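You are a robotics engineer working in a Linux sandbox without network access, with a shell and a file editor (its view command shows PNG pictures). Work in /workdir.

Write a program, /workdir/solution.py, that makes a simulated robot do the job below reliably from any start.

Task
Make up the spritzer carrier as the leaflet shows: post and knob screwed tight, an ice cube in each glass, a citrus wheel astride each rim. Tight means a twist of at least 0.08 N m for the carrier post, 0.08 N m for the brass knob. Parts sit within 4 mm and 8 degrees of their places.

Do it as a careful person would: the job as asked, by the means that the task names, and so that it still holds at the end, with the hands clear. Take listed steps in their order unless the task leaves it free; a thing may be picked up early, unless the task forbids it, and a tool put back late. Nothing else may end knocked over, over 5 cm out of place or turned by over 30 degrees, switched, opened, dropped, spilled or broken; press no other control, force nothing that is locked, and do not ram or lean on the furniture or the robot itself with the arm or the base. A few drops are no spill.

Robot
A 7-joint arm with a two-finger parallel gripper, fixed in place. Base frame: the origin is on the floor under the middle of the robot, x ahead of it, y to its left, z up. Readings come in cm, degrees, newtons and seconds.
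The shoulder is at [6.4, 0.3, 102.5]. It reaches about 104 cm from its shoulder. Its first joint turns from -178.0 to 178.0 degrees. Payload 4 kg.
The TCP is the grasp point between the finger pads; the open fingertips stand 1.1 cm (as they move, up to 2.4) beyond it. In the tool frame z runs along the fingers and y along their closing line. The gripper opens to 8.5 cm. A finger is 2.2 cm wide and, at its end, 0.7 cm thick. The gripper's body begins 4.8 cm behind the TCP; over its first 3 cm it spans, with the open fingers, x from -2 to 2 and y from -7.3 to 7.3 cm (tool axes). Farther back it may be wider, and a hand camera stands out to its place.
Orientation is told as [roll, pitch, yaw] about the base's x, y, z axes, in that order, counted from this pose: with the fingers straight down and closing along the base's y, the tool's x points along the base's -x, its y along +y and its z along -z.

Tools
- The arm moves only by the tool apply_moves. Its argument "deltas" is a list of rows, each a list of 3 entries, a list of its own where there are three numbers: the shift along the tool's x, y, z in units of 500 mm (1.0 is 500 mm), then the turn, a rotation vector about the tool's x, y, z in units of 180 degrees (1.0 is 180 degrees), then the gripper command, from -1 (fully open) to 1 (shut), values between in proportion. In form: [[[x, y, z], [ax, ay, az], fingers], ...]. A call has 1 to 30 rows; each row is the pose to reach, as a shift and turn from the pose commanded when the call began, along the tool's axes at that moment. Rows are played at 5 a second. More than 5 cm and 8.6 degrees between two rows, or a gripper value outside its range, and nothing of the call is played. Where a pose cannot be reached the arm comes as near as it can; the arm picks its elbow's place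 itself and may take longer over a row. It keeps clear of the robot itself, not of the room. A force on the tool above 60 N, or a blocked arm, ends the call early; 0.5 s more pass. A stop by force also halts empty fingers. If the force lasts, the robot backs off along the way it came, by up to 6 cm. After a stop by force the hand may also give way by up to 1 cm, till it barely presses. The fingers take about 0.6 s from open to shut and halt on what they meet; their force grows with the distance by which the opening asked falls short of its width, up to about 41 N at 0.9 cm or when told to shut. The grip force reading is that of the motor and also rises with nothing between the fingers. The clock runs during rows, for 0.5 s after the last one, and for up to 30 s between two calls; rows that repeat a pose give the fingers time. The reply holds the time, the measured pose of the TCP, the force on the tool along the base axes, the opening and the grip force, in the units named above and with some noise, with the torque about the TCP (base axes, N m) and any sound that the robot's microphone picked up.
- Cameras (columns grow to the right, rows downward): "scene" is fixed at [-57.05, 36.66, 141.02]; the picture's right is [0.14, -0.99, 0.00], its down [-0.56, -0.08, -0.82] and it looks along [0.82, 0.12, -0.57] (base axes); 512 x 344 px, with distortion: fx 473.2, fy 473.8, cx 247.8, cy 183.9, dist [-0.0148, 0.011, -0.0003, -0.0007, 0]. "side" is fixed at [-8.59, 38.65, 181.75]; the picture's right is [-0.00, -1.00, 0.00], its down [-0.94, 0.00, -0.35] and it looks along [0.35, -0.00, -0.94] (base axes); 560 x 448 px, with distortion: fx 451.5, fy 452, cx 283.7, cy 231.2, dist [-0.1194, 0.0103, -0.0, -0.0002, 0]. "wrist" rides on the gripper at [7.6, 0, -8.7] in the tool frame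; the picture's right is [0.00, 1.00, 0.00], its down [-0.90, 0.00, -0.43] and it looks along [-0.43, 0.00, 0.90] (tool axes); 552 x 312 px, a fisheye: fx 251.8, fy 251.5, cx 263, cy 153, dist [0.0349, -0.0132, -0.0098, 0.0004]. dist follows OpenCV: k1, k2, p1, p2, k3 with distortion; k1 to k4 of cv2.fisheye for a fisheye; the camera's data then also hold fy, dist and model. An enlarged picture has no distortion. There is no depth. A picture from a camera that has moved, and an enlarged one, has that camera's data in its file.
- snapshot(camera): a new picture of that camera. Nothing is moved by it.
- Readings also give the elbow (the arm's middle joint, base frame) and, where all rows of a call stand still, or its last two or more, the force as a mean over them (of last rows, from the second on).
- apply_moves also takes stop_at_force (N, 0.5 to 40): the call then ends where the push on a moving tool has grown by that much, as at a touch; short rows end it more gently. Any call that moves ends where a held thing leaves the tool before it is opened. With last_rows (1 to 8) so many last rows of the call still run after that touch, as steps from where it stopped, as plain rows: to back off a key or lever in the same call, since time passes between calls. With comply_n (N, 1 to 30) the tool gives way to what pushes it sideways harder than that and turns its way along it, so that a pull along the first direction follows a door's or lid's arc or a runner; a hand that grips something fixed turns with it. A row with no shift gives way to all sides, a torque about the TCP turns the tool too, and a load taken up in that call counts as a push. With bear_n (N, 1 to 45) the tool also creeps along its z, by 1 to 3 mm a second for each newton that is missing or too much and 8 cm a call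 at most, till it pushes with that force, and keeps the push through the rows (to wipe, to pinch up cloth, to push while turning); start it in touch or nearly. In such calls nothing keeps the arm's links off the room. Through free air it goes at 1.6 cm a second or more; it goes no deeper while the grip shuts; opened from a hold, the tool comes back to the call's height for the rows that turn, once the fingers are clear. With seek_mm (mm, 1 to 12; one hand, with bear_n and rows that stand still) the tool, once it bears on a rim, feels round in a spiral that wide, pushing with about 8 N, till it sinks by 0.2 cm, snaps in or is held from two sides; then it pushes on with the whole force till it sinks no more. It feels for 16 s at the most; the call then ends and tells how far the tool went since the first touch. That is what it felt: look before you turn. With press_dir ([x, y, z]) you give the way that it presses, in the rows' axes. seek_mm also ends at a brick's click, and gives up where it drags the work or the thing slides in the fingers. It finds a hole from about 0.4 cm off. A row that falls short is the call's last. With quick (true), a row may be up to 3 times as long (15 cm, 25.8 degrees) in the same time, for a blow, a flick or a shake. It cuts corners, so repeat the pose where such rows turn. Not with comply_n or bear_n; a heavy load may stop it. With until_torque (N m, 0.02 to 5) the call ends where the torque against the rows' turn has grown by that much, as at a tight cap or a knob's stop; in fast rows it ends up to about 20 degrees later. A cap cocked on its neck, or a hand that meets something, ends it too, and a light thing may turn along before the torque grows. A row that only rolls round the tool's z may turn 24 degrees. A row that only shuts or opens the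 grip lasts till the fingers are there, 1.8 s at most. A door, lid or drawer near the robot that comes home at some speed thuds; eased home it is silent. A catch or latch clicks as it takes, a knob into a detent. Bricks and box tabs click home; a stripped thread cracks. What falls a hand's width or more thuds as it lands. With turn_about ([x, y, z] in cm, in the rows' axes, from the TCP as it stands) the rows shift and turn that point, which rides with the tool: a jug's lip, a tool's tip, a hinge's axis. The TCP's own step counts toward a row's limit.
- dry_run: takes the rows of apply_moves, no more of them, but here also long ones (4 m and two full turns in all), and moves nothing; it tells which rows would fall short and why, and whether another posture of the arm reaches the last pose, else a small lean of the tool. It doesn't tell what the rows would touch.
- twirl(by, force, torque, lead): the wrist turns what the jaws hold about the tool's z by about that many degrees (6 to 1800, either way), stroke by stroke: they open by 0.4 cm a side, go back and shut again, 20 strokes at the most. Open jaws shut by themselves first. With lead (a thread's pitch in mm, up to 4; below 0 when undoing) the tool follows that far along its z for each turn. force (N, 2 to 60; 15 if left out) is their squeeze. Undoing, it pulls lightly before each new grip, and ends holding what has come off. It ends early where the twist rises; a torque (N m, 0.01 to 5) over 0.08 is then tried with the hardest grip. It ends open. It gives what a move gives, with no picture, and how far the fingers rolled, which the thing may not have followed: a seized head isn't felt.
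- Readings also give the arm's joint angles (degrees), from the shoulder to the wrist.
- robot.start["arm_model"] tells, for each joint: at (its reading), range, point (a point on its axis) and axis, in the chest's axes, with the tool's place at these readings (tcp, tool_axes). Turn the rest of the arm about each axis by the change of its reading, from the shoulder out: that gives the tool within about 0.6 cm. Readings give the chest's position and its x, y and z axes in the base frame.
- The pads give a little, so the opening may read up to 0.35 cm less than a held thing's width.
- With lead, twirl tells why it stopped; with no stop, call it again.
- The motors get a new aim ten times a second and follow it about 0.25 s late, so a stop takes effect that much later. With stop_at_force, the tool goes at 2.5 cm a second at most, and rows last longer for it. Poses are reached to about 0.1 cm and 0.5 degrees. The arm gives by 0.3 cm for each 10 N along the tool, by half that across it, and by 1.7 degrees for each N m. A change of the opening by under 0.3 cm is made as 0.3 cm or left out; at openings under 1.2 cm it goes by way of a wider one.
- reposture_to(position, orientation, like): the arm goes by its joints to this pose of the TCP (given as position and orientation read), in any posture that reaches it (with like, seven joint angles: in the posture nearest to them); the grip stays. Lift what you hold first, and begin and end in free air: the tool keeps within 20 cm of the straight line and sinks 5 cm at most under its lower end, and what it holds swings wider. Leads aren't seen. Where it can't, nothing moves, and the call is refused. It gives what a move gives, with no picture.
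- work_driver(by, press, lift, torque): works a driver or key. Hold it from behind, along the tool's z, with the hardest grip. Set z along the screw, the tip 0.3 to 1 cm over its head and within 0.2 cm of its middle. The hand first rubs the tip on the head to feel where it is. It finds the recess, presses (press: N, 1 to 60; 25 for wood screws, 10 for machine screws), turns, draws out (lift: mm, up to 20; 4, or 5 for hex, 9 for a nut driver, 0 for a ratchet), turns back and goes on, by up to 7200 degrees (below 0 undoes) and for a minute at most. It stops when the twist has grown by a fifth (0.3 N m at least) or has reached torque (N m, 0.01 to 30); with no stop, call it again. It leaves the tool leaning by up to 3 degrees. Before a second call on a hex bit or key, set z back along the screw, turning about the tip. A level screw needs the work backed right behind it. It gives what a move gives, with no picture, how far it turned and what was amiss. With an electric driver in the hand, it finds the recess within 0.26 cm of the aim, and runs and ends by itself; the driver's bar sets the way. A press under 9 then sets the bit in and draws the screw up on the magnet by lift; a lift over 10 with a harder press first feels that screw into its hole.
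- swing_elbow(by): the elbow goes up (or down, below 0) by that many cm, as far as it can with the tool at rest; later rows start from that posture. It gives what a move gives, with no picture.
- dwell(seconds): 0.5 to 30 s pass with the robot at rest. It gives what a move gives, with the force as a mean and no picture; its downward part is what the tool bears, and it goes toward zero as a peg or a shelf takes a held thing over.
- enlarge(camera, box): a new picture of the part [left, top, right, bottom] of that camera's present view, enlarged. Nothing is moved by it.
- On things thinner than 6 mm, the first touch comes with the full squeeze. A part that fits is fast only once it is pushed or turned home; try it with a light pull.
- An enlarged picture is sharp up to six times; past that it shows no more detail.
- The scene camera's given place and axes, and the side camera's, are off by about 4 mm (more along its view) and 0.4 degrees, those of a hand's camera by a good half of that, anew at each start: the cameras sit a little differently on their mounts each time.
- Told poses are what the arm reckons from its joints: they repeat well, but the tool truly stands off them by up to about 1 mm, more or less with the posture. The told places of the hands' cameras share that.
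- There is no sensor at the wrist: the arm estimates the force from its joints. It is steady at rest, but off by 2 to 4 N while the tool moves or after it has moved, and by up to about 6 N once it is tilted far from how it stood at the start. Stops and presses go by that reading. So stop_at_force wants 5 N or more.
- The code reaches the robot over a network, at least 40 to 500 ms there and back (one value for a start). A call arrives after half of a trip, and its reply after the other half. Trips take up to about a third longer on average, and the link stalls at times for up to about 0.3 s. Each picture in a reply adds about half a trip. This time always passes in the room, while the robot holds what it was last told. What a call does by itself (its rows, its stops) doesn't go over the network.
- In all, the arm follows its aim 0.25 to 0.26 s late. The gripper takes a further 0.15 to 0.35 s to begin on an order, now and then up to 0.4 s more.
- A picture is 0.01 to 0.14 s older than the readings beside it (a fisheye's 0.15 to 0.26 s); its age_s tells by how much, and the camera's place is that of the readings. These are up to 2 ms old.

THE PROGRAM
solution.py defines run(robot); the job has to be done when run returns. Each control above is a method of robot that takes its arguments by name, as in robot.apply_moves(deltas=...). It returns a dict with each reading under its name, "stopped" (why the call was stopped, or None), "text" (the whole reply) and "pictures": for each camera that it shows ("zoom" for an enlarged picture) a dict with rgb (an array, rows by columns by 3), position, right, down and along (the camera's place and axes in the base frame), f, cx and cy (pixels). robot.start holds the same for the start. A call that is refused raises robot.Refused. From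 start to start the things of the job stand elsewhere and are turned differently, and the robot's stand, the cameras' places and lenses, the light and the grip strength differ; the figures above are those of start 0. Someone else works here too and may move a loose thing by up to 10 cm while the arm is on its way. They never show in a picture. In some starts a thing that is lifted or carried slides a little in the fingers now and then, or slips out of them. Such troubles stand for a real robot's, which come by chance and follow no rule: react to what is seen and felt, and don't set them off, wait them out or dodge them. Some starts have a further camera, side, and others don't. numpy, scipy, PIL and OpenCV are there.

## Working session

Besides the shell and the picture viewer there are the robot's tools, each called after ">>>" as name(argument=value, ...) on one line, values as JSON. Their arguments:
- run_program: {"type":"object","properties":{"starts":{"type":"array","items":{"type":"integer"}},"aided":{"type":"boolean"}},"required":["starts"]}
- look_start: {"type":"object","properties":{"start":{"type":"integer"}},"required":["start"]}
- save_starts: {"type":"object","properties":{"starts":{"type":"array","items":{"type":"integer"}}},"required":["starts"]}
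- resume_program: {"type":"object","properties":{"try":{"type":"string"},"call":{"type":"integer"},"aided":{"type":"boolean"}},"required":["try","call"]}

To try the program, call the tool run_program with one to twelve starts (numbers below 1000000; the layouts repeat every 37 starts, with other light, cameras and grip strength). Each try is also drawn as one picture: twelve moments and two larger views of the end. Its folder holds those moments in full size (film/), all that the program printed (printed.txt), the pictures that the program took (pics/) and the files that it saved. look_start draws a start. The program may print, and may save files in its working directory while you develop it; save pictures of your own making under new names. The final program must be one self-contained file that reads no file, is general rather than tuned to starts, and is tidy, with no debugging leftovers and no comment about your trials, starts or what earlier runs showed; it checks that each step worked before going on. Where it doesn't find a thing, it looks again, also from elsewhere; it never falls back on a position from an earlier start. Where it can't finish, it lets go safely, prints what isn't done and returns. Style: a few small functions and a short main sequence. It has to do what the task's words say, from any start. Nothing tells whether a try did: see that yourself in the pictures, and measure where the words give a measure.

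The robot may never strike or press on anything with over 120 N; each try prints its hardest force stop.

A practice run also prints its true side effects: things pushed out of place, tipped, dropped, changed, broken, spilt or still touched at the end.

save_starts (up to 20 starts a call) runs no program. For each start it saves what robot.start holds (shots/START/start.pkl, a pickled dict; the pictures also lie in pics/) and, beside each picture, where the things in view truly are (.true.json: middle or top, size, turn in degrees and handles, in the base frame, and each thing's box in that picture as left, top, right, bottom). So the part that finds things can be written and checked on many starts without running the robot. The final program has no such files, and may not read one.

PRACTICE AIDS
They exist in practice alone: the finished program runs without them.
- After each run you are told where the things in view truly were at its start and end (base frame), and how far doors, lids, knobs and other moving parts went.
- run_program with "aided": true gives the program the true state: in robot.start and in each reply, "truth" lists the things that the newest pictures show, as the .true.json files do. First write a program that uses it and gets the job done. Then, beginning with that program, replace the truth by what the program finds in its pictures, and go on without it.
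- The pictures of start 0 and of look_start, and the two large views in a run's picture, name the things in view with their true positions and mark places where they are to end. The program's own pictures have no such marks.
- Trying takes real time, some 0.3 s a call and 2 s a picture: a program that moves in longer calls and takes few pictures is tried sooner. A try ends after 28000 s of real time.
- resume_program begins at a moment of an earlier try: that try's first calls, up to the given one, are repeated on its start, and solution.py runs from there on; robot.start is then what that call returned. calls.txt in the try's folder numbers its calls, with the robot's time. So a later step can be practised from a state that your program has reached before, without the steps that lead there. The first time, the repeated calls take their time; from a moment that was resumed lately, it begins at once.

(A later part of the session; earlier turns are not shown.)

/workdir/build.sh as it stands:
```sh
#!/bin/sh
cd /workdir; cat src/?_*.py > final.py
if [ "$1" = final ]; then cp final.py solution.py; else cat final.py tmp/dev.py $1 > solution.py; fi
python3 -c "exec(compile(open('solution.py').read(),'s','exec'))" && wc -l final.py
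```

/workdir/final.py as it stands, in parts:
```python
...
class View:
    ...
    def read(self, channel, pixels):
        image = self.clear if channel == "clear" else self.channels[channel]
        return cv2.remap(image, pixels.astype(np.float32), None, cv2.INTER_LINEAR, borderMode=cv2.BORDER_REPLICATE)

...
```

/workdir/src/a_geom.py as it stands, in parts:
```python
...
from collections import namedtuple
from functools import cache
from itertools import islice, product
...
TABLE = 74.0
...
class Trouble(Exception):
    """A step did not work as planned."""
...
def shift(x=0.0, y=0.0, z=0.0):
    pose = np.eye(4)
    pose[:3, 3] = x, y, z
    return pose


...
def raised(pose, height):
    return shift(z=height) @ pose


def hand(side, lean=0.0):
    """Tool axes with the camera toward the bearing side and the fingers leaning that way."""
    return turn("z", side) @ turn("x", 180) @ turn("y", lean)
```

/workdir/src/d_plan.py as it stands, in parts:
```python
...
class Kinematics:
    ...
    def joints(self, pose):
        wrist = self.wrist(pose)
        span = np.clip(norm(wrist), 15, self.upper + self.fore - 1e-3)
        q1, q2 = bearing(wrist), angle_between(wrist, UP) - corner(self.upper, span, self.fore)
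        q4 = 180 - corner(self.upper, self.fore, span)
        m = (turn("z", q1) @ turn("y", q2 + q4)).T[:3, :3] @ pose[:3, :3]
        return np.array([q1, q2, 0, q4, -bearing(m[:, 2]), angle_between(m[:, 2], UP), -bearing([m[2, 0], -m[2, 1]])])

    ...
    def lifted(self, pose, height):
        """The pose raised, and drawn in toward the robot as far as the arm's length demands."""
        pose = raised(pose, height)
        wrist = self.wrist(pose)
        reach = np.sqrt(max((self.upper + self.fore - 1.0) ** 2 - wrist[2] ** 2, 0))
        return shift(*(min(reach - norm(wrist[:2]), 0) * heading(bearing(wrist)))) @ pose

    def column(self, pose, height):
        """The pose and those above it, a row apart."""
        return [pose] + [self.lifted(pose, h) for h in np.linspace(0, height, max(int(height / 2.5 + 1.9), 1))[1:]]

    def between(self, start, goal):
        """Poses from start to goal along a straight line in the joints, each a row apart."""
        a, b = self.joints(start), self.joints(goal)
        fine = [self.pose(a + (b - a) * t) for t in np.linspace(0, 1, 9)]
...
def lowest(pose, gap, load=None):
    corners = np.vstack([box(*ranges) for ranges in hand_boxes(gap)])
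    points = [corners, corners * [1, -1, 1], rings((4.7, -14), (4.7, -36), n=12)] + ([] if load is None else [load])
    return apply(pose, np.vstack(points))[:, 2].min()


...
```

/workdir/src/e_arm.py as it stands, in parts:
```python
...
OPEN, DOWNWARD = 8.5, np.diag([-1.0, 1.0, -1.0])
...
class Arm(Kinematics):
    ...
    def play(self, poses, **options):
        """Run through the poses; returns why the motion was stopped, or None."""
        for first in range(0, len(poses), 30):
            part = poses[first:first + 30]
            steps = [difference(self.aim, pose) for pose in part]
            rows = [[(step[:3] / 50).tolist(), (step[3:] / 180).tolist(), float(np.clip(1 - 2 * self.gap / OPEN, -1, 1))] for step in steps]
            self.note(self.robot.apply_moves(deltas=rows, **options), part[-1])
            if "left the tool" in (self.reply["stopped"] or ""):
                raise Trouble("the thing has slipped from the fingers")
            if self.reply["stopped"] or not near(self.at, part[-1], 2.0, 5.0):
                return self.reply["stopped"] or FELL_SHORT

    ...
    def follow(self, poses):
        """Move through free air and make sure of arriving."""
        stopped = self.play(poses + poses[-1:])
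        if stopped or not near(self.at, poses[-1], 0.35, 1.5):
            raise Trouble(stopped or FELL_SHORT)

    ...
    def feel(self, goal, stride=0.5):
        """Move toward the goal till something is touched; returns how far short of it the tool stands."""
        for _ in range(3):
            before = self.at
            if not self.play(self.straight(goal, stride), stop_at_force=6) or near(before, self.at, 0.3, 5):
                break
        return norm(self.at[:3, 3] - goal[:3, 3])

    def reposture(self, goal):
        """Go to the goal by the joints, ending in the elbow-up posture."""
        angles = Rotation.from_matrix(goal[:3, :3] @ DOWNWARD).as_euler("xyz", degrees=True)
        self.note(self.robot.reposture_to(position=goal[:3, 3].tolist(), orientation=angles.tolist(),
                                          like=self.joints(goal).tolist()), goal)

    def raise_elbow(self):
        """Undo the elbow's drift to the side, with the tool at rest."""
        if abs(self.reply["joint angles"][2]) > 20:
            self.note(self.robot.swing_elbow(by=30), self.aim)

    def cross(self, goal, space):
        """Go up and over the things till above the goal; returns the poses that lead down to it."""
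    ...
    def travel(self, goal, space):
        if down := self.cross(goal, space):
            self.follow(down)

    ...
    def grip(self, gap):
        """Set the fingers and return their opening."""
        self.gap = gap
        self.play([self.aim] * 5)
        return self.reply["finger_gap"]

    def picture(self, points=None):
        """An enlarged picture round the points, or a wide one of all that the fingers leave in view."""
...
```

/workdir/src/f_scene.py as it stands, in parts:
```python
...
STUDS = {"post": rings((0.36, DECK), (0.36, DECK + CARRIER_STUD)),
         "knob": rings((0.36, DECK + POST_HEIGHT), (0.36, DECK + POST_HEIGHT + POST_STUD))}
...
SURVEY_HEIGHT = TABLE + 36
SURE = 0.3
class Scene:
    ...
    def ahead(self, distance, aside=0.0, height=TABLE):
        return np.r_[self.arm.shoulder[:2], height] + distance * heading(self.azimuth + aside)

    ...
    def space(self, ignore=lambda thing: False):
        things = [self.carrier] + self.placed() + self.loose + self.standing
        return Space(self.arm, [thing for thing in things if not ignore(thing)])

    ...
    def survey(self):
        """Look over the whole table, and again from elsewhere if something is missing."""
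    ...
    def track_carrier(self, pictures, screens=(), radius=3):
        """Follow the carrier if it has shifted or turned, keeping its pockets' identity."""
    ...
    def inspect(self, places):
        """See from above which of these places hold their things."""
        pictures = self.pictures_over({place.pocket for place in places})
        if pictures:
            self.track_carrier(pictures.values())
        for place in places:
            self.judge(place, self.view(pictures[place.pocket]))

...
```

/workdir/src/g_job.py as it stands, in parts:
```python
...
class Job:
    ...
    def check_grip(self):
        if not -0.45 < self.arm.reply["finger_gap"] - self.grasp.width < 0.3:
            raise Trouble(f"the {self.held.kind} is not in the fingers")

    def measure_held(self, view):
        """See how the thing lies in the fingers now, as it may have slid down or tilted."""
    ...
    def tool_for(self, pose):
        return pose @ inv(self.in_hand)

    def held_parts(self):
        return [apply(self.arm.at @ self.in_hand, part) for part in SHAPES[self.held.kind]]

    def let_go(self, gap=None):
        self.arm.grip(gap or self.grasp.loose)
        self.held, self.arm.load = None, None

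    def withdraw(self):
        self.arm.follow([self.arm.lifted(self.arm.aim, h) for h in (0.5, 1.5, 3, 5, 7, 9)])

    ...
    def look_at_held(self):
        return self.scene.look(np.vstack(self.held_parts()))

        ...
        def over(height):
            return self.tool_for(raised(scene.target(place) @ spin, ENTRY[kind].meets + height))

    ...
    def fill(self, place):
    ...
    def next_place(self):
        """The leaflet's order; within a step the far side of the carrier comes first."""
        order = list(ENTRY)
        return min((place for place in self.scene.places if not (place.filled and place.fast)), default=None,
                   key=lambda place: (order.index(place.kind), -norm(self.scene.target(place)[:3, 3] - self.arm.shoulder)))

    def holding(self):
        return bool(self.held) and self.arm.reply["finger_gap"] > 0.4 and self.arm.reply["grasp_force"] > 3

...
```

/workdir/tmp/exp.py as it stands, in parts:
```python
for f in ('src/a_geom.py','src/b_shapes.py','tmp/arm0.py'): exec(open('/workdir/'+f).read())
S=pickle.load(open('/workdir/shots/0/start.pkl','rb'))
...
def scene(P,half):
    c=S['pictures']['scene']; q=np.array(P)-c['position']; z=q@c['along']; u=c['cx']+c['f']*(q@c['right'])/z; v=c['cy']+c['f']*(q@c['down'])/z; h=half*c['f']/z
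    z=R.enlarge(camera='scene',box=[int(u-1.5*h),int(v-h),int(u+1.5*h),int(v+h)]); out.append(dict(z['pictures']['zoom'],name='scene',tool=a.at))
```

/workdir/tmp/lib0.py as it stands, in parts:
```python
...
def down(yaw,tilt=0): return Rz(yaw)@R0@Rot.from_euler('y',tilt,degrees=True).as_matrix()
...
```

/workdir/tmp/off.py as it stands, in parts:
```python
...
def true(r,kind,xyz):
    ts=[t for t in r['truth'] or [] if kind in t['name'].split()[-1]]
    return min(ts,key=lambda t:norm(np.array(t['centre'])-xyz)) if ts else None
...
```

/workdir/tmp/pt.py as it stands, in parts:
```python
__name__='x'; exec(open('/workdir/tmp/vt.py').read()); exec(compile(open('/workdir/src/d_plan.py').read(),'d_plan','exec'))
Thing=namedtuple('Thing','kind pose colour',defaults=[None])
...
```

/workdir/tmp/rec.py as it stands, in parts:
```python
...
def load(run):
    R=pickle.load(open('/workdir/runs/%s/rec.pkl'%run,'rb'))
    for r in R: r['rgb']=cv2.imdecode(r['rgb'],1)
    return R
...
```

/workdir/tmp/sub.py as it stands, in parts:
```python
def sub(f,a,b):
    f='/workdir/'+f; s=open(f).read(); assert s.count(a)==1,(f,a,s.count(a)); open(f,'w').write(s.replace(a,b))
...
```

```bash
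cd /workdir; cat src/f_scene.py src/g_job.py; cat tmp/dev.py
```

```text
# ---------------------------------------------------------------- what is where

class Thing:
    def __init__(self, kind, pose, flavour=None):
        self.kind, self.pose, self.flavour = kind, pose, flavour

    @property
    def parts(self):
        return [apply(self.pose, part) for part in SHAPES[self.kind]]

    @property
    def points(self):
        return np.vstack(self.parts)

    @property
    def middle(self):
        return self.points.mean(axis=0)


class Place:
    """Where the leaflet puts a thing, in the carrier's frame, and from over which pocket it is seen."""

    def __init__(self, kind, offset, pocket=0, flavour=None):
        self.kind, self.offset, self.pocket, self.flavour = kind, offset, pocket, flavour
        self.name = f"{flavour or ''} {kind}".strip()
        self.tried, self.filled, self.fast = False, False, kind not in STUDS


def leaflet_places():
    """Limes go on one diagonal and lemons on the other, each pointing to its corner of the carrier."""
    places = [Place("post", shift(z=DECK)), Place("knob", shift(z=DECK + POST_HEIGHT))]
    for k, pocket in enumerate(POCKETS):
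        glass = shift(*pocket, POCKET_FLOOR)
        astride = turn("z", bearing(pocket)) @ shift(RIM_RADIUS, 0, GLASS_HEIGHT - WHEEL_SLOT)
        places += [Place("glass", glass, k), Place("cube", glass @ shift(z=GLASS_FLOOR), k),
                   Place("wheel", glass @ astride, k, ("lime", "lemon")[k % 2])]
    return places


STUDS = {"post": rings((0.36, DECK), (0.36, DECK + CARRIER_STUD)),
         "knob": rings((0.36, DECK + POST_HEIGHT), (0.36, DECK + POST_HEIGHT + POST_STUD))}
SURVEY = [(0, 42, 0), (-30, 42, 0), (-30, 62, 20), (-8, 62, 20), (14, 62, 20), (36, 62, 20), (30, 42, 0)]
WIDER_SURVEY = [(48, 52, 10), (24, 66, 25), (3, 52, 10), (-20, 66, 25), (-45, 52, 10)]
SURVEY_HEIGHT = TABLE + 36
SURE = 0.3


class Scene:
    """Finds the things with the hand's camera and keeps track of them."""

    def __init__(self, arm):
        self.arm, self.cast, self.mount = arm, None, None
        self.carrier, self.loose, self.standing, self.area = None, [], [], None
        self.places = leaflet_places()
        overview = arm.robot.start["pictures"]["scene"]
        position, along = np.array(overview["position"]), np.array(overview["along"])
        self.azimuth = bearing(position + along * (TABLE - position[2]) / along[2] - arm.shoulder)

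    def ahead(self, distance, aside=0.0, height=TABLE):
        return np.r_[self.arm.shoulder[:2], height] + distance * heading(self.azimuth + aside)

    def target(self, place):
        return self.carrier.pose @ place.offset

    def placed(self):
        return [Thing(place.kind, self.target(place)) for place in self.places if place.filled]

    def space(self, ignore=lambda thing: False):
        things = [self.carrier] + self.placed() + self.loose + self.standing
        return Space(self.arm, [thing for thing in things if not ignore(thing)])

    def view(self, picture, screens=()):
        mount = np.eye(4) if self.mount is None else self.mount
        return View(picture, self.cast, mount, picture["fingers"] + list(screens))

    def look(self, points=None, screens=()):
        return self.view(self.arm.picture(points), screens)

    def tour(self, stations):
        """Wide pictures from above the table, each station as (turn aside, distance, lean)."""
        arm, pictures = self.arm, []
        arm.follow(arm.column(arm.aim, SURVEY_HEIGHT - arm.aim[2, 3]))
        for aside, distance, lean in stations:
            pose = shift(*self.ahead(distance, aside, SURVEY_HEIGHT)) @ hand(self.azimuth + aside, lean)
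            if not pictures:
                arm.reposture(pose)
            arm.follow(arm.between(arm.aim, pose))
            pictures.append(arm.picture())
        return pictures

    def survey(self):
        """Look over the whole table, and again from elsewhere if something is missing."""
        pictures, ready = [], False
        for stations in (SURVEY, WIDER_SURVEY):
            pictures += self.tour(stations)
            self.cast = colour_cast(pictures) if self.cast is None else self.cast
            ready = ready or self.find_carrier(pictures)
            if ready and self.find_parts([self.view(picture) for picture in pictures]):
                return
        if not ready:
            raise Trouble("the carrier was not found")

    def find_carrier(self, pictures):
        if self.mount is not None:
            self.track_carrier(pictures, radius=25)
            self.inspect([place for place in self.places if place.tried])
            return True
        views = [self.view(picture) for picture in pictures]
        found = search(LOOKS["carrier"], views, self.ahead(52), 45, 3)
        if found and found[0][1] > SURE:
            self.carrier, self.standing = Thing("carrier", found[0][0]), [self.find_leaflet(views)]
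            self.calibrate(views)
        return self.mount is not None

    def track_carrier(self, pictures, screens=(), radius=3):
        """Follow the carrier if it has shifted or turned, keeping its pockets' identity."""
        look, before = LOOKS["carrier"], self.carrier.pose

        def refit(pose):
            pose = closest_spin("carrier", pose, before)
            hidden = [part for thing in self.placed() for part in Thing(thing.kind, pose @ inv(before) @ thing.pose).parts]
            return fit(look.outlines, [self.view(p, [*screens, *hidden]) for p in pictures], pose, FLAT, 0.8)

        found = [refit(before)]
        if found[0][1] < 0.7:
            views = [self.view(picture, screens) for picture in pictures]
            found += [refit(pose) for pose, _ in search(look._replace(outlines=look.outlines[:1]), views, before[:, 3], radius, 2)]
        pose, share = max(found, key=lambda item: item[1])
        if share < 0.45:
            raise Trouble("the carrier is no longer where it was")
        self.carrier.pose = pose

    def find_leaflet(self, views):
        look = LOOKS["leaflet"]._replace(yaws=self.azimuth - 90 + np.arange(-32, 33, 4))
        found = [fit(look.outlines, views, pose, FLAT, 5.0) for pose, _ in search(look, views, self.ahead(72), 22, 6)]
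        if not found:
            raise Trouble("the leaflet was not found")
        return Thing("leaflet", max(found, key=lambda item: item[1])[0])

    def picture_over(self, pocket):
        """A picture of the carrier with the camera straight above one of its pockets."""
        arm, spot = self.arm, apply(self.carrier.pose, np.r_[POCKETS[pocket], 33])
        ahead = bearing(spot - arm.shoulder)
        side = ahead + np.clip(wrap(bearing(spot - self.carrier.middle) - ahead), -135, 135)
        arm.gap = OPEN
        arm.travel(arm.lifted(shift(*spot) @ hand(side, 12) @ shift(*-arm.camera[:3, 3]), 0), self.space())
        return arm.picture(self.carrier.points)

    def pictures_over(self, pockets):
        ahead = bearing(self.carrier.middle - self.arm.shoulder) - bearing(self.carrier.pose[:, 0])
        return {k: self.picture_over(k) for k in sorted(pockets, key=lambda k: wrap(bearing(POCKETS[k]) - ahead))}

    def inspect(self, places):
        """See from above which of these places hold their things."""
        pictures = self.pictures_over({place.pocket for place in places})
        if pictures:
            self.track_carrier(pictures.values())
        for place in places:
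            self.judge(place, self.view(pictures[place.pocket]))

    def judge(self, place, view):
        target, outlines = self.target(place), LOOKS[place.kind].outlines
        if place.kind == "post":
            outlines = [Outline(SHAPES["post"][-1:], "yellow", 0.6)]
        spread, starts = {"glass": ((0.3, 0.3, 0.1, 0, 0, 0), [np.eye(4)]),
                          "cube": ((0.5, 0.5, 0, 0, 0, 15), [turn("z", yaw) for yaw in (0, 30, -30)]),
                          "wheel": ((0.3, 0.3, 0.1, 0, 0, 5), [np.eye(4)])
                          }.get(place.kind, ((0.05, 0.05, 0.5, 0, 0, 0), [shift(z=0.4)]))
        pose, share = max((fit(outlines, [view], target @ start, spread, 0.7) for start in starts), key=lambda item: item[1])
        if place.kind in STUDS:
            place.filled = place.fast or share > SURE
        else:
            place.filled = share > SURE and (place.kind == "cube" or near(pose, target, 0.4, 8))
        return pose, share

    def calibrate(self, views):
        """Look at the carrier from four sides, to fit both its pose and the camera's true mount."""
        close = [self.view(picture) for picture in self.pictures_over(range(4)).values()]
        self.carrier.pose, _ = fit(LOOKS["carrier"].outlines, close + views, self.carrier.pose, FLAT + (0.25,) * 6, 0.8)
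        self.mount = close[0].mount
        grid = apply(self.carrier.pose, level_grid((0, 0), 9, DECK, 0.2))
        along_y, along_x = np.gradient(ndimage.gaussian_filter(seen_from_above(close, "light", grid)[0], 2))
        if np.median(abs(along_x)) > np.median(abs(along_y)):
            self.carrier.pose = self.carrier.pose @ turn("z", 90)

    def find_parts(self, views):
        """Find the things that are still to be placed; tells whether all of them were seen."""
        leaflet, self.loose = self.standing[0], []
        wanted = [place.kind for place in self.places if not place.filled]
        for kind in ("post", "glass", "cube", "wheel", "knob"):
            taken = KDTree(np.vstack([apply(thing.pose, SKINS[thing.kind])[:, :2]
                                      for thing in [self.carrier, leaflet] + self.loose]))
            things = [Thing(kind, pose) for pose, share in search(LOOKS[kind], views, self.ahead(52), 55, 12) if share > SURE]
            self.loose += [thing for thing in things if taken.query(thing.middle[:2])[0] > 1.2][:wanted.count(kind)]
        for thing in self.loose:
            if thing.kind == "wheel":
                top = apply(thing.pose, [[[0, 0, 2.38]]])
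                thing.flavour = "lime" if seen_from_above(views, "red", top)[0].mean() < -0.15 else "lemon"
        if self.area is None:
            self.standing += [Thing(support, thing.pose) for thing in self.loose
                              for kind, support in (("wheel", "rack"), ("cube", "dish")) if thing.kind == kind]
            self.area = np.vstack([thing.middle for thing in self.loose] + [self.carrier.points, leaflet.points[:4]])
        return len(self.loose) == len(wanted)

    def sight(self, thing):
        """Measure a loose thing anew from where the hand is; returns how far it lay from the place expected."""
        around = thing.middle + rings((np.ptp(thing.points[:, :2], axis=0).max() / 2 + 2.5, 0))
        found = search(LOOKS[thing.kind], [self.look(np.vstack([thing.points, around]))], thing.middle, 2.0, 1)
        if not found or found[0][1] < SURE:
            raise Trouble(f"the {thing.kind} is no longer where it was")
        before, thing.pose = thing.pose, closest_spin(thing.kind, found[0][0], thing.pose)
        return norm(before[:3, 3] - thing.pose[:3, 3])


def closest_spin(kind, pose, like):
    """The pose, turned about the thing's axis without making a difference, that is closest to another."""
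    spin = bearing((inv(pose) @ like)[:, 0])
    return pose @ turn("z", spin if SYMMETRY[kind] < 90 else round(spin / SYMMETRY[kind]) * SYMMETRY[kind])


# ---------------------------------------------------------------- the job

# Ice is crushed unless the fingers stop just short of its width; inside a glass they have little room to open.
ICE_GRIP, ICE_RELEASE = 2.68, 3.0
# How far above its place a thing first meets it, how low it is brought, and below what height it is seated.
Entry = namedtuple("Entry", "meets lowest seated")
ENTRY = {"post": Entry(CARRIER_STUD, 0.1, 0.85), "knob": Entry(POST_STUD, 0.5, 1.3),
         "glass": Entry(DECK - POCKET_FLOOR, -0.2, 0.6), "cube": Entry(GLASS_HEIGHT - GLASS_FLOOR, 5.75, 6.6),
         "wheel": Entry(3.1, 0.05, 0.6)}


class Job:
    def __init__(self, robot):
        self.arm = Arm(robot)
        self.scene = Scene(self.arm)
        self.held, self.grasp, self.in_hand = None, None, None

    # -- choosing

    def goal(self, place):
        """The pose in which the thing is let go."""
        return raised(self.scene.target(place), ENTRY["cube"].lowest * (place.kind == "cube"))

    def space_for(self, thing, place):
        """The obstacles to a thing's move: all but the thing, what it rests on and the glass that takes it."""
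        support = {"cube": "dish", "wheel": "rack"}.get(thing.kind)
        goal = self.goal(place)[:2, 3]
        return self.scene.space(lambda other: other is thing or other.kind == support
                                or (support and other.kind == "glass" and norm(other.pose[:2, 3] - goal) < 4))

    def choose(self, place):
        """The loose thing that is easiest to bring to the place, and the plan for it."""
        things = [thing for thing in self.scene.loose if (thing.kind, thing.flavour) == (place.kind, place.flavour)]
        if not things:
            raise Trouble(f"no {place.name} was found")
        best = NO_PLAN, None
        for thing in sorted(things, key=lambda thing: abs(norm(thing.middle - self.arm.shoulder) - 55)):
            plan = plan_move(self.space_for(thing, place), thing.kind, thing.pose, self.goal(place), self.scene.area)
            best = min(best, (plan, thing), key=lambda item: item[0].cost)
            if plan.cost < 0.5:
                break
        if best[1] is None:
            raise Trouble(f"the {place.name} is out of reach")
        return best

    # -- taking

    def take(self, thing, plan):
        arm, grasp = self.arm, plan.grasp
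        thing.pose, arm.gap = plan.source, OPEN
        self.source = plan.source
        arm.travel(thing.pose @ grasp.tool @ shift(z=-STAND_OFF), self.scene.space())
        if self.scene.sight(thing) > 0.8:
            raise Trouble(f"the {thing.kind} has been moved")
        arm.gap = grasp.loose
        arm.move(thing.pose @ grasp.tool @ shift(z=-STAND_OFF + 1.5))
        if arm.feel(thing.pose @ grasp.tool) > 0.4:
            raise Trouble(f"something is in the way of the {thing.kind}")
        self.held, self.grasp, self.in_hand = thing, grasp, inv(arm.at) @ thing.pose
        self.in_hand[1, 3] = 0
        arm.grip(ICE_GRIP if thing.kind == "cube" else 0)
        self.scene.loose.remove(thing)
        arm.load = apply(self.in_hand, SKINS[thing.kind])
        self.check_grip()
        arm.follow([arm.lifted(arm.aim, h) for h in np.arange(0.5, 5, 0.75)])
        self.check_grip()

    def check_grip(self):
        if not -0.45 < self.arm.reply["finger_gap"] - self.grasp.width < 0.3:
            raise Trouble(f"the {self.held.kind} is not in the fingers")

    def measure_held(self, view):
        """See how the thing lies in the fingers now, as it may have slid down or tilted."""
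        arm, kind = self.arm, self.held.kind
        pinch = apply(arm.at, [0, 0, finger_tip(self.grasp.width) - self.grasp.bite])
        pivot = shift(*pinch) @ turn("z", bearing(arm.at[:, 1]) - 90)
        spread = {"post": (0.2, 0.03, 0.3, 0.2, 2, 0.2), "glass": (0.1, 0.03, 0.5, 0.2, 1.5, 0.2)}.get(kind, (0.06, 0.03, 0.4, 0.2, 0.5, 0.2))
        found = []
        for sunk in (0, 0.6, 1.2, 1.8):
            found.append(fit(LOOKS[kind].outlines, [view], raised(arm.at @ self.in_hand, -sunk), spread, 0.6, pivot))
            if found[-1][1] > 0.75:
                break
        pose, share = max(found, key=lambda item: item[1])
        if share < SURE:
            raise Trouble(f"the {kind} has slid in the fingers")
        self.in_hand = inv(arm.at) @ pose
        arm.load = apply(self.in_hand, SKINS[kind])

    # -- putting down

    def tool_for(self, pose):
        return pose @ inv(self.in_hand)

    def held_parts(self):
        return [apply(self.arm.at @ self.in_hand, part) for part in SHAPES[self.held.kind]]

    def let_go(self, gap=None):
        self.arm.grip(gap or self.grasp.loose)
        self.held, self.arm.load = None, None

    def withdraw(self):
        self.arm.follow([self.arm.lifted(self.arm.aim, h) for h in (0.5, 1.5, 3, 5, 7, 9)])

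    def set_aside(self, pose):
        """Put the held thing down on the table."""
        arm, thing = self.arm, self.held
        arm.travel(arm.lifted(self.tool_for(pose), 4), self.scene.space())
        self.check_grip()
        self.measure_held(self.look_at_held())
        if arm.feel(self.tool_for(raised(pose, -0.15)), 0.3) > 0.8:
            raise Trouble(f"the {thing.kind} met something on its way down")
        self.let_go()
        thing.pose = pose
        self.scene.loose.append(thing)
        self.withdraw()

    def look_at_held(self):
        return self.scene.look(np.vstack(self.held_parts()))

    def line_up(self, place, spin):
        """Bring the held thing just over its place, by what the camera sees of both."""
        arm, scene, kind = self.arm, self.scene, place.kind

        def over(height):
            return self.tool_for(raised(scene.target(place) @ spin, ENTRY[kind].meets + height))

        arm.cross(over(2.5), scene.space())
        self.check_grip()
        scene.track_carrier([arm.picture(scene.carrier.points)], self.held_parts())
        arm.follow(arm.column(over(2.5), arm.at[2, 3] - over(2.5)[2, 3])[::-1])
        if kind in STUDS:
            view = scene.look(np.vstack(self.held_parts() + [apply(scene.carrier.pose, STUDS[kind])]))
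            self.measure_held(view)
            pose, share = fit([Outline([STUDS[kind]], "yellow", 0.6)], [view], scene.carrier.pose, (0.1, 0.1, 0, 0, 0, 0), 0.3)
            if share > SURE:
                scene.carrier.pose = pose
        else:
            self.measure_held(self.look_at_held())
        arm.move(over(0.6), 1.0)

    def lower(self, place, spin):
        """Lower the held thing till it rests; returns its height over its place."""
        target = self.scene.target(place) @ spin
        self.arm.feel(self.tool_for(raised(target, ENTRY[place.kind].lowest)), 0.2)
        return (self.arm.at @ self.in_hand)[2, 3] - target[2, 3]

    def put(self, place, spin):
        """Put the held thing into its place; the knob is turned a little, till its thread has taken."""
        arm, kind = self.arm, place.kind
        place.tried = True
        if kind == "knob":
            spin = inv(self.scene.target(place)) @ self.wound_up(self.scene.target(place))
        for _ in range(3):
            self.line_up(place, spin)
            if self.lower(place, spin) < ENTRY[kind].seated:
                break
        else:
            raise Trouble(f"the {kind} does not go into its place")
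        if kind == "knob":
            arm.play([arm.aim @ turn("z", angle) for angle in range(0, 200, 15)], bear_n=5)
        self.let_go({"post": FROM_ABOVE["post"].loose, "cube": ICE_RELEASE}.get(kind))
        place.filled = True
        self.withdraw()

    # -- screwing

    def wound_up(self, pose):
        """The pose turned so that the wrist, holding the thing from above, has room for a long stroke."""
        return shift(*pose[:3, 3]) @ turn("z", bearing(pose[:3, 3] - self.arm.shoulder) + 80)

    def screw(self, place):
        arm, grasp = self.arm, FROM_ABOVE[place.kind]
        tool = self.wound_up(raised(self.scene.target(place), ENTRY[place.kind].meets / 3)) @ grasp.tool
        arm.gap = grasp.loose
        arm.travel(raised(tool, 6), self.scene.space())
        if arm.feel(tool) > 0.4:
            raise Trouble(f"the {place.kind} does not stand on its stud")
        for _ in range(6):
            place.fast = arm.twirl()
            if place.fast:
                return self.withdraw()
            arm.follow(arm.between(arm.aim, self.wound_up(arm.at) @ hand(0)))
            arm.raise_elbow()
        raise Trouble(f"the {place.kind} does not get tight")

    # -- one step

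    def bring(self, place):
        for _ in range(3):
            plan, thing = self.choose(place)
            spin = inv(self.goal(place)) @ plan.target
            self.take(thing, plan)
            if norm(spin[:3, 3]) < 0.01:
                return self.put(place, spin)
            self.set_aside(plan.target)
        raise Trouble(f"the {place.name} could not be brought within reach")

    def fill(self, place):
        if not place.filled:
            self.bring(place)
        if not place.fast:
            self.screw(place)
        self.scene.inspect([place])
        if not place.filled:
            raise Trouble(f"the {place.name} does not sit in its place")

    def next_place(self):
        """The leaflet's order; within a step the far side of the carrier comes first."""
        order = list(ENTRY)
        return min((place for place in self.scene.places if not (place.filled and place.fast)), default=None,
                   key=lambda place: (order.index(place.kind), -norm(self.scene.target(place)[:3, 3] - self.arm.shoulder)))

    def holding(self):
        return bool(self.held) and self.arm.reply["finger_gap"] > 0.4 and self.arm.reply["grasp_force"] > 3

    def recover(self):
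        """Get clear after a trouble, putting down what is still held."""
        arm = self.arm
        if self.holding():
            self.withdraw()
            self.set_aside(self.source)
        else:
            self.held, arm.load = None, None
            arm.gap = max(arm.reply["finger_gap"], 0.0)
            self.withdraw()
        arm.grip(OPEN)


def run(robot):
    job = Job(robot)
    for _ in range(8):
        try:
            job.scene.survey()
            while place := job.next_place():
                job.fill(place)
            job.scene.inspect(job.scene.places)
            if not job.next_place():
                break
        except (Trouble, robot.Refused) as trouble:
            print(trouble)
            job.recover()
    job.scene.tour(SURVEY[:1])
# development wrapper: logs calls, fits and truth; appended after the program
import sys,pickle,time,traceback
np.set_printoptions(precision=2,suppress=True,linewidth=200,sign=' ')
T0=time.time(); _run=run; REC=[]; DEPTH=[0]; LAST={}
def P(*a): print(' '*DEPTH[0]+' '.join(str(x) for x in a))
def fmt(p): return '(%.2f %.2f %.2f|%.1f t%.1f)'%(*p[:3,3],bearing(p[:,0]) if abs(p[2,2])>.7 else bearing(p[:,2]),angle_between(p[:3,2],UP))
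KNOWN=('time','position','orientation','wrist_force','mean force','torque','finger_gap','grasp_force','joint angles','elbow','chest position','chest axes',"joints allow a turn about the tool's z of")
class Proxy:
    def __init__(s,r): s._r=r; s.start=r.start; s.Refused=r.Refused; s.n=0
    def __getattr__(s,name):
        f=getattr(s._r,name)
        def call(**kw):
            r=f(**kw); s.n+=1
            if name=='enlarge':
                LAST['truth']=r.get('truth'); P('#%d pic%d'%(s.n,len(REC)),kw['box'])
                z=dict(r['pictures']['zoom']); z['rgb']=cv2.imencode('.png',z['rgb'])[1]
                REC.append(dict(z,tool=JOB.arm.at,gap=JOB.arm.reply['finger_gap'],truth=r.get('truth'),where=[f.name for f in traceback.extract_stack()[:-1] if f.name not in('w','call')][-6:],
                    held=JOB.held and (JOB.held.kind,JOB.in_hand.copy(),tuple(JOB.grasp)),carrier=JOB.scene.carrier and JOB.scene.carrier.pose.copy(),mount=JOB.scene.mount,cast=JOB.scene.cast,filled=[p.filled for p in JOB.scene.places]))
            else:
                extra=[l[:110] for l in r['text'].split('\n') if l.split(':')[0] not in KNOWN and l.strip()]
                P('#%d'%s.n,name[:7],len(kw.get('deltas',[])) or '',{k:v for k,v in kw.items() if k not in('deltas','position','orientation','like')} or '','t',r.get('time'),'r%d'%(time.time()-T0),r.get('position'),'F',r.get('wrist_force'),'gap',r.get('finger_gap'),r.get('grasp_force'),'q'+','.join('%d'%q for q in r.get('joint angles',[])),extra or '')
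            return r
        return call
def logged(owner,name,before=None,after=None):
    f=getattr(owner,name) if owner else globals()[name]
    def w(*a,**k):
        if before: P(name,before(*a,**k))
        DEPTH[0]+=bool(before)
        try: r=f(*a,**k)
        except Trouble as e:
            if not getattr(e,'told',0): P('TROUBLE in',name,e); e.told=1
            raise
        finally: DEPTH[0]-=bool(before)
        if after and (t:=after(r,*a,**k)): P('->',name,t)
        return r
    setattr(owner,name,w) if owner else globals().__setitem__(name,w)
def true_of(kind,xyz):
    ts=[t for t in LAST.get('truth') or [] if kind in t['name'].split()[-1]]
    if not ts: return ''
    t=min(ts,key=lambda t:norm(np.array(t['centre'])-xyz)); return 'TRUE %s y%s t%s z%s'%(t['centre'],t['yaw'],t['tilt'],t['foot_top_z'])
_search=search
def search(*a,**k):
    LAST['quiet']=1
    try: r=_search(*a,**k)
    finally: LAST['quiet']=0
    P('search',[k for k,l in LOOKS.items() if l.outlines is a[0].outlines],' '.join('%.0f,%.0f:%.2f'%(*p[:2,3],q) for p,q in r[:8])); return r
logged(None,'fit',after=lambda r,o,v,p,*a,**k: None if LAST.get('quiet') or 1 else '%s q%.2f moved %s'%(fmt(r[0]),r[1],np.r_[r[0][:3,3]-p[:3,3],difference(p,r[0])[3:]]))
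logged(Scene,'survey',lambda s:'',lambda r,s:'mount %s carrier %s '%(difference(np.eye(4),s.mount),fmt(s.carrier.pose))+' '.join((t.flavour or t.kind)+fmt(t.pose) for t in s.loose+s.standing[:1]))
logged(Scene,'sight',after=lambda r,s,t,*a:'%s %s'%(t.middle,true_of(t.kind,t.middle)))
logged(Scene,'track_carrier',after=lambda r,s,*a,**k:qs()+fmt(s.carrier.pose)+true_of('carrier',s.carrier.middle))
logged(Scene,'judge',after=lambda r,s,p,v:'%s %s q%.2f off %s %s'%(p.name,p.filled,r[1],difference(s.target(p),r[0]),true_of(p.kind,Thing(p.kind,s.target(p)).middle)))
logged(Job,'fill',lambda s,p:'==== %s %s'%(p.name,fmt(s.scene.target(p))))
logged(Job,'take',lambda s,t,p:'%s %s cost %.1f %s'%(t.kind,fmt(t.pose),p.cost,tuple(p.grasp)))
_fit=fit
def fit(*a,**k):
    r=_fit(*a,**k); LAST['q']=(LAST.get('q',[])+['%.2f'%r[1]])[-4:]; return r
def qs():
    q=LAST.pop('q',[]); return 'q'+','.join(q)+' '
logged(Job,'measure_held',after=lambda r,s,*a:qs()+'%s vs plan %s %s'%(Thing(s.held.kind,s.arm.at@s.in_hand).middle,difference(np.eye(4),s.in_hand@s.grasp.tool),true_of(s.held.kind,s.arm.at[:3,3])))
logged(Job,'lower',after=lambda r,*a:'%.2f'%r)
for n in ('put','set_aside','screw','line_up','recover','make_room'):
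    if hasattr(Job,n): logged(Job,n,lambda *a,**k:'')
_init=Job.__init__
def _i(s,r):
    global JOB; JOB=s; _init(s,r)
Job.__init__=_i
def run(robot):
    out=sys.stdout; sys.stdout=open('log.txt','w',buffering=1); t=time.time(); msg=''
    try: _run(Proxy(robot))
    except Exception: traceback.print_exc(file=sys.stdout); msg=traceback.format_exc().strip().split('\n')[-1]
    pickle.dump(REC,open('rec.pkl','wb')); print('real',time.time()-t); sys.stdout=out
    print(sum(p.filled for p in JOB.scene.places),'filled',int(time.time()-t),'s',msg,[l.strip()[:90] for l in open('log.txt') if 'TROUBLE' in l])
```

```bash
cd /workdir; cut -c1-230 runs/023_start5/log.txt | sed -n 30,90p; cat tmp/lg.sh tmp/rec.py tmp/off.py tmp/sub.py; nproc; python3 tmp/rec.py 023_start5
```

```text
 search ['post'] 16,49:0.96 71,30:0.23 48,52:0.20 86,61:0.19 89,65:0.18 14,50:0.15 14,50:0.14 16,51:0.14
 search ['glass'] 20,70:0.96 18,44:0.96 33,51:0.95 35,64:0.93 68,51:0.28 59,77:0.27 70,46:0.24 -13,37:0.16
 search ['cube'] 58,20:0.94 53,17:0.94 56,12:0.92 61,15:0.88 89,50:0.32 72,48:0.22 -1,23:0.22 8,80:0.15
 search ['wheel'] 71,29:0.76 76,26:0.67 81,24:0.67 67,31:0.67 49,53:0.27 84,58:0.27 48,55:0.25 81,26:0.20
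 search ['knob'] 49,54:0.89 83,59:0.48 81,23:0.26 76,26:0.23 67,30:0.22 16,51:0.20 72,28:0.16 9,58:0.11
-> survey mount [-0.06  0.11  0.22 -0.09  0.19  0.03] carrier (41.31 31.49 74.00|29.2 t0.0) post(15.75 49.41 75.57|128.1 t92.1) glass(20.17 69.54 74.00|0.0 t0.0) glass(18.45 43.69 74.00|0.0 t0.0) glass(32.84 51.44 74.00|0.0 t0.0) 
fill ==== post (41.31 31.49 76.80|29.2 t0.0)
 take post (15.75 49.41 75.57|128.1 t92.1) cost 2.9 (6.5, 0.5, 1.76, 2.8600000000000003, -70, 0)
  #27 apply_m 30  t 57.8 r33 [14.46, 56.32, 96.97] F [1.1, 1.8, -0.6] gap 8.53 0.2 q94,55,27,38,-8,105,-101 
  #28 apply_m 5  t 59.5 r34 [9.17, 57.66, 96.94] F [0.3, 0.4, -0.7] gap 8.53 0.1 q101,58,32,32,-11,108,-133 
  #29 swing_e  {'by': 30} t 61.0 r34 [9.18, 57.66, 96.95] F [-0.8, 0.5, -0.7] gap 8.53 0.0 q100,58,31,32,-10,108,-133 ['out of reach, approached as far as the arm can: row 1']
  #30 apply_m 6  t 62.9 r35 [9.2, 57.75, 85.49] F [0.8, -0.1, -0.4] gap 8.53 0.1 q103,62,29,45,-11,92,-135 
  #31 pic11 [157, 34, 367, 245]
  search ['post'] 16,49:0.97
  -> sight [ 11.54  55.01  75.37] TRUE [11.7, 54.8, 75.4] y128.0 t91 z[73.8, 77.0]
  #32 apply_m 2  t 64.9 r36 [9.75, 57.23, 84.18] F [-0.8, -0.6, -1.6] gap 2.84 0.0 q103,61,29,50,-11,88,-134 
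  #33 apply_m 16 {'stop_at_force': 6} t 68.8 r37 [11.45, 55.12, 77.18] F [-1.3, -0.7, 0.8] gap 2.84 0.0 q103,63,28,60,-11,76,-133 
  #34 apply_m 5  t 71.0 r39 [11.43, 55.14, 77.18] F [-1.4, -0.7, 0.7] gap 1.81 42.8 q103,63,28,60,-11,76,-133 
  #35 apply_m 7  t 73.1 r39 [11.45, 55.17, 81.44] F [-0.5, -0.1, -1.0] gap 1.81 42.8 q103,60,29,59,-10,80,-132 
 put 
  line_up 
   #36 apply_m 28  t 79.6 r43 [41.59, 29.59, 97.59] F [0.5, -0.4, -2.9] gap 1.81 42.6 q10,37,13,115,-76,83,-26 
   #37 pic12 [85, 0, 385, 300]
   search [] 
   TROUBLE in track_carrier the carrier is no longer where it was
the carrier is no longer where it was
recover 
 #38 apply_m 7  t 81.9 r45 [41.54, 29.62, 106.64] F [0.8, -0.8, -2.1] gap 1.81 42.5 q11,26,14,110,-73,86,-40 
 set_aside 
  #39 apply_m 23  t 87.3 r47 [11.27, 55.16, 90.18] F [-1.9, -0.4, -0.9] gap 1.81 43.0 q100,55,24,51,-4,92,-134 
  #40 swing_e  {'by': 30} t 88.6 r48 [11.34, 55.12, 90.29] F [-1.2, -0.2, -1.2] gap 1.81 43.1 q97,54,14,51,2,92,-138 ['out of reach, approached as far as the arm can: row 1']
  #41 apply_m 5  t 90.3 r49 [11.35, 55.12, 81.12] F [0.9, -0.8, -0.7] gap 1.81 42.0 q97,59,14,57,1,81,-140 
  #42 pic13 [129, 46, 395, 312]
  -> measure_held q0.07,0.97,0.00,0.95 [ 11.54  54.95  79.54] vs plan [ 0.09 -0.04 -0.19  0.06  1.21  0.14] TRUE [11.7, 54.8, 79.6] y131.0 t95 z[77.5, 81.7]
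  #43 apply_m 15 {'stop_at_force': 6} t 94.4 r52 [11.34, 55.1, 77.16] F [-0.5, -0.1, -2.0] gap 1.81 42.2 q97,61,14,60,0,75,-140 ['stopped in row 15: the force on the tool changed by as much as was asked; the commanded pose now lie
  #44 apply_m 2 {'stop_at_force': 6} t 95.8 r52 [11.2, 55.03, 77.1] F [-1.0, 0.1, -0.5] gap 1.81 43.0 q97,61,14,60,0,74,-140 ['stopped in row 2: the force on the tool changed by as much as was asked; the commanded pose now lies on
  #45 apply_m 5  t 97.8 r53 [11.24, 55.09, 77.11] F [-1.1, 0.2, -0.5] gap 2.88 0.0 q97,61,14,60,0,74,-141 
  #46 apply_m 7  t 99.9 r54 [11.25, 55.08, 86.13] F [-0.3, -0.4, -0.8] gap 2.88 0.0 q97,55,15,57,1,84,-139 
 #47 apply_m 5  t 102.1 r55 [11.24, 55.08, 86.1] F [-0.4, -0.3, -0.7] gap 8.53 0.1 q97,55,15,57,1,84,-139 
survey 
 #48 apply_m 12  t 104.8 r55 [11.22, 55.03, 106.32] F [0.4, -1.6, -0.6] gap 8.53 0.0 q95,51,16,27,2,117,-134 ['out of reach, approached as far as the arm can: row 10 (row 10: joint 6 at its end (1 is at the shoulder); sho']
 TROUBLE in survey the arm fell short
the arm fell short
recover 
 #49 apply_m 7  t 106.0 r56 [11.14, 54.94, 107.98] F [-1.3, -1.0, -1.4] gap 8.53 0.0 q94,49,10,26,7,117,-135 ['out of reach, approached as far as the arm can: row 3 (row 3: joint 6 at its end (1 is at the shoulder); short']
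 TROUBLE in recover the arm fell short
Traceback (most recent call last):
  File "solution.py", line 1162, in run
    job.scene.survey()
    ~~~~~~~~~~~~~~~~^^
  File "solution.py", line 1200, in w
    try: r=f(*a,**k)
           ~^^^^^^^^
  File "solution.py", line 804, in survey
    pictures += self.tour(stations)
                ~~~~~~~~~^^^^^^^^^^
  File "solution.py", line 791, in tour
    arm.follow(arm.column(arm.aim, SURVEY_HEIGHT - arm.aim[2, 3]))
    ~~~~~~~~~~^^^^^^^^^^^^^^^^^^^^^^^^^^^^^^^^^^^^^^^^^^^^^^^^^^^^
  File "solution.py", line 642, in follow
    raise Trouble(stopped or FELL_SHORT)
#!/bin/sh
# brief log: lg.sh run [pattern]
awk '/^ *#/ && !/stopped|heard|swing|twirl|repost/ {next} /^ *search/ {next} /^ *(put|line_up) *$/ {next} {print}' /workdir/runs/$1/log.txt | sed 's/; the commanded pose.*//; s/the force on the tool changed by as much as was asked/touch/; s/{[^}]*}//; s/  */ /g' | cut -c1-${2:-175}
import pickle,sys,cv2,numpy as np
sys.path.insert(0,'/workdir')
def load(run):
    R=pickle.load(open('/workdir/runs/%s/rec.pkl'%run,'rb'))
    for r in R: r['rgb']=cv2.imdecode(r['rgb'],1)
    return R
def sheet(ims,out,nc=3,size=420):
    t=[]
    for im in ims:
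        s=size/max(im.shape[:2]); im=cv2.resize(im,None,fx=s,fy=s,interpolation=cv2.INTER_AREA); c=np.zeros((size,size,3),np.uint8); c[:im.shape[0],:im.shape[1]]=im; t.append(c)
    while len(t)%nc: t.append(np.zeros_like(t[0]))
    cv2.imwrite(out,np.vstack([np.hstack(t[i:i+nc]) for i in range(0,len(t),nc)])[...,::-1])
if __name__=='__main__':
    R=load(sys.argv[1])
    if len(sys.argv)==2:
        print(' '.join('%d:%s'%(i,r['where'][-3]+('/'+r['held'][0] if r['held'] else '')) for i,r in enumerate(R) if 'tour' not in r['where']))
    else:
        ii=[int(a) for a in sys.argv[2].split(',')]
        sheet([R[i]['rgb'] for i in ii],'/workdir/tmp/a.png',int(sys.argv[3]) if len(sys.argv)>3 else 3,int(sys.argv[4]) if len(sys.argv)>4 else 420)
import sys; sys.path.insert(0,'/workdir/tmp')
import rec
exec(open('/workdir/final.py').read())
np.set_printoptions(precision=2,suppress=True,linewidth=200,sign=' ')
def mk(r,screens=()):
    r=dict(r,fingers=[apply(r['tool'],p) for p in finger_shape(r['gap'])])
    return View(r,r['cast'] if r['cast'] is not None else colour_cast([r]),r['mount'] if r['mount'] is not None else np.eye(4),r['fingers']+list(screens))
def true(r,kind,xyz):
    ts=[t for t in r['truth'] or [] if kind in t['name'].split()[-1]]
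    return min(ts,key=lambda t:norm(np.array(t['centre'])-xyz)) if ts else None
def draw(r,v,outs,pose,col=(0,255,0),im=None):
    im=r['rgb'].copy() if im is None else im
    for o in outs:
        p,_=v.silhouette(o.parts,pose)
        if len(p):
            for u in v.project(apply(pose,p)): cv2.circle(im,(int(round(u[0]*4)),int(round(u[1]*4))),5,col,-1,cv2.LINE_AA,2)
    return im
def fmt(p): return '(%.2f %.2f %.2f|%.1f t%.1f)'%(*p[:3,3],bearing(p[:,0]) if abs(p[2,2])>.7 else bearing(p[:,2]),angle_between(p[:3,2],UP))
def sub(f,a,b):
    f='/workdir/'+f; s=open(f).read(); assert s.count(a)==1,(f,a,s.count(a)); open(f,'w').write(s.replace(a,b))
def between(f,a,b,new):
    f='/workdir/'+f; s=open(f).read(); i=s.index(a); j=s.index(b,i) if b else len(s); open(f,'w').write(s[:i]+new+s[j:])
2
7:pictures_over 8:pictures_over 9:pictures_over 10:pictures_over 11:sight 12:put/post 13:look_at_held/post
```

```bash
cd /workdir; cat > tmp/e1.py <<'EOF'
exec(open('/workdir/tmp/sub.py').read())
between('src/d_plan.py','    def column(self','    def between(', '''    def column(self, pose, height):
        """The pose and those above it, a row apart; the hand leans away where a joint is at its end."""
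        above = [self.lifted(pose, h) for h in np.linspace(0, height, max(int(height / 2.5 + 1.9), 1))[1:]]
        low, high = np.minimum(self.LOW, self.joints(pose)), np.maximum(self.HIGH, self.joints(pose))
        return [pose] + [self.pose(np.clip(self.joints(p), low, high)) for p in above]

''')
sub('src/e_arm.py','''                raise Trouble("the thing has slipped''','''                self.load = None
                raise Trouble("the thing has slipped''')
sub('src/e_arm.py','[2]) > 20:','[2]) > 40:')
sub('src/e_arm.py','''            rows = [[(step[:3] / 50).tolist(), (step[3:] / 180).tolist(), float(np.clip(1 - 2 * self.gap / OPEN, -1, 1))] for step in steps]''','''            fingers = float(np.clip(1 - 2 * self.gap / OPEN, -1, 1))
            rows = [[(step[:3] / 50).tolist(), (step[3:] / 180).tolist(), fingers] for step in steps]''')
between('src/f_scene.py','        arm, pictures = self.arm, []','            arm.follow(arm.between(arm.aim, pose))','''        arm, pictures = self.arm, []
        for aside, distance, lean in stations:
            pose = shift(*self.ahead(distance, aside, SURVEY_HEIGHT)) @ hand(self.azimuth + aside, lean)
            if not pictures:
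                if self.carrier:
                    arm.travel(pose, self.space())
                arm.reposture(pose)
''')
sub('src/f_scene.py','self.ahead(52), 55, 12) if share > SURE]','self.ahead(52), 55, 12) if share > 0.55]')
between('src/g_job.py','        arm.cross(over(2.5)','        if kind in STUDS:\n            view','''        arm.travel(over(2.5), scene.space())
        self.check_grip()
        scene.track_carrier([arm.picture(scene.carrier.points)], self.held_parts())
''')
between('src/g_job.py','    def withdraw(self)','    def look_at_held','''    def withdraw(self):
        self.arm.play([self.arm.lifted(self.arm.aim, h) for h in (0.5, 1.5, 3, 5, 7, 9, 9)])

    def set_aside(self, pose):
        """Put the held thing down, by feel alone if its lie in the fingers cannot be seen."""
        arm, thing = self.arm, self.held
        arm.travel(arm.lifted(self.tool_for(pose), 4), self.scene.space())
        with suppress(Trouble):
            self.measure_held(self.look_at_held())
        arm.feel(self.tool_for(raised(pose, -0.15)), 0.3)
        self.let_go()
        thing.pose = pose
        self.scene.loose.append(thing)
        self.withdraw()

''')
sub('src/a_geom.py','from functools','from contextlib import suppress\nfrom functools')
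sub('src/g_job.py','self.held, self.grasp, self.in_hand = None, None, None','self.held, self.grasp, self.in_hand, self.source = None, None, None, None')
between('src/g_job.py','    def holding(self)',None,'''    def holding(self):
        return self.arm.load is not None and self.arm.reply["finger_gap"] > 0.4

    def recover(self):
        """Get clear after a trouble. What is still held goes back to where it came from, or else straight down."""
        arm = self.arm
        with suppress(Trouble, arm.robot.Refused):
            if self.holding():
                self.withdraw()
                self.set_aside(self.source)
        with suppress(Trouble, arm.robot.Refused):
            if self.holding():
                arm.feel(raised(arm.aim, TABLE - lowest(arm.aim, arm.gap, arm.load)))
                self.let_go()
        with suppress(Trouble, arm.robot.Refused):
            self.held, arm.load = None, None
            self.withdraw()
            arm.grip(OPEN)


def run(robot):
    job = Job(robot)
    for _ in range(6):
        try:
            job.scene.survey()
            while place := job.next_place():
                job.fill(place)
            job.scene.inspect(job.scene.places)
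            if not job.next_place():
                break
        except (Trouble, robot.Refused) as trouble:
            print(trouble)
            job.recover()
''')
EOF
python3 tmp/e1.py && ./build.sh; python3 - <<'EOF'
import json
t=json.load(open('/workdir/shots/5/pics/000_scene.true.json')) if 0 else None
import glob
f=glob.glob('/workdir/shots/5/**/*scene*.true.json',recursive=True)[0]
d=json.load(open(f))
for x in (d if isinstance(d,list) else d.get('things',d)):
    if any(k in x['name'] for k in ('dish','rack','tray','stand')): print({k:v for k,v in x.items() if k!='box'})
EOF
```

```text
1178 final.py
```

>>> run_program(starts=[5], aided=true)

```text
start 5: the program ran to its end; ended at 908 s after 320 calls; force stops 0; side effects: none; picture: runs/024_start5/film.png
truly, at the start (base frame, cm): spritzer carrier middle [41.4, 31.5, 76.0], turned -151.0 degrees; spritzer glass middle [18.5, 43.7, 78.2], turned 124.0 degrees; berry ice cube middle [53.2, 17.3, 75.9], turned -69.0 degrees; lime wheel middle [66.9, 31.1, 76.9], turned 62.0 degrees; spritzer glass middle [32.9, 51.5, 78.2], turned 127.0 degrees; berry ice cube middle [56.0, 11.9, 75.9], turned -65.0 degrees; lemon wheel middle [71.5, 28.7, 76.9], turned 62.0 degrees; spritzer glass middle [35.0, 63.6, 78.2], turned -159.0 degrees; berry ice cube middle [58.5, 20.0, 75.9], turned -61.0 degrees; lime wheel middle [76.0, 26.2, 76.9], turned 62.0 degrees; spritzer glass middle [20.1, 69.6, 78.2], turned 18.0 degrees; berry ice cube middle [61.3, 14.7, 75.9], turned -57.0 degrees; lemon wheel middle [80.6, 23.7, 76.9], turned 62.0 degrees; carrier post middle [11.7, 54.8, 75.4], turned 128.0 degrees; brass knob middle [48.7, 53.7, 75.6], turned 146.0 degrees
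truly, at the end (base frame, cm): spritzer carrier middle [41.3, 31.4, 76.0], turned -159.0 degrees; spritzer glass middle [44.3, 38.4, 79.4], turned 143.0 degrees; berry ice cube middle [34.5, 34.8, 77.5], turned 22.0 degrees; lime wheel middle [45.3, 40.8, 83.0], turned 66.0 degrees; spritzer glass middle [48.2, 28.4, 79.4], turned 148.0 degrees; berry ice cube middle [48.2, 28.2, 77.5], turned -156.0 degrees; lemon wheel middle [50.6, 27.3, 83.0], turned -25.0 degrees; spritzer glass middle [34.3, 34.6, 79.4], turned -170.0 degrees; berry ice cube middle [38.3, 24.6, 77.5], turned 24.0 degrees; lime wheel middle [37.1, 22.1, 83.0], turned 67.0 degrees; spritzer glass middle [38.2, 24.5, 79.4], turned -17.0 degrees; berry ice cube middle [44.4, 38.5, 77.5], turned 24.0 degrees; lemon wheel middle [32.0, 35.6, 83.0], turned -24.0 degrees; carrier post middle [41.3, 31.4, 83.6], turned -88.0 degrees; brass knob middle [41.3, 31.4, 91.0], turned -100.0 degrees; ice dish middle [57.2, 16.0, 74.6], turned -63.0 degrees
14 filled 344 s  ['TROUBLE in take the glass is not in the fingers']
```

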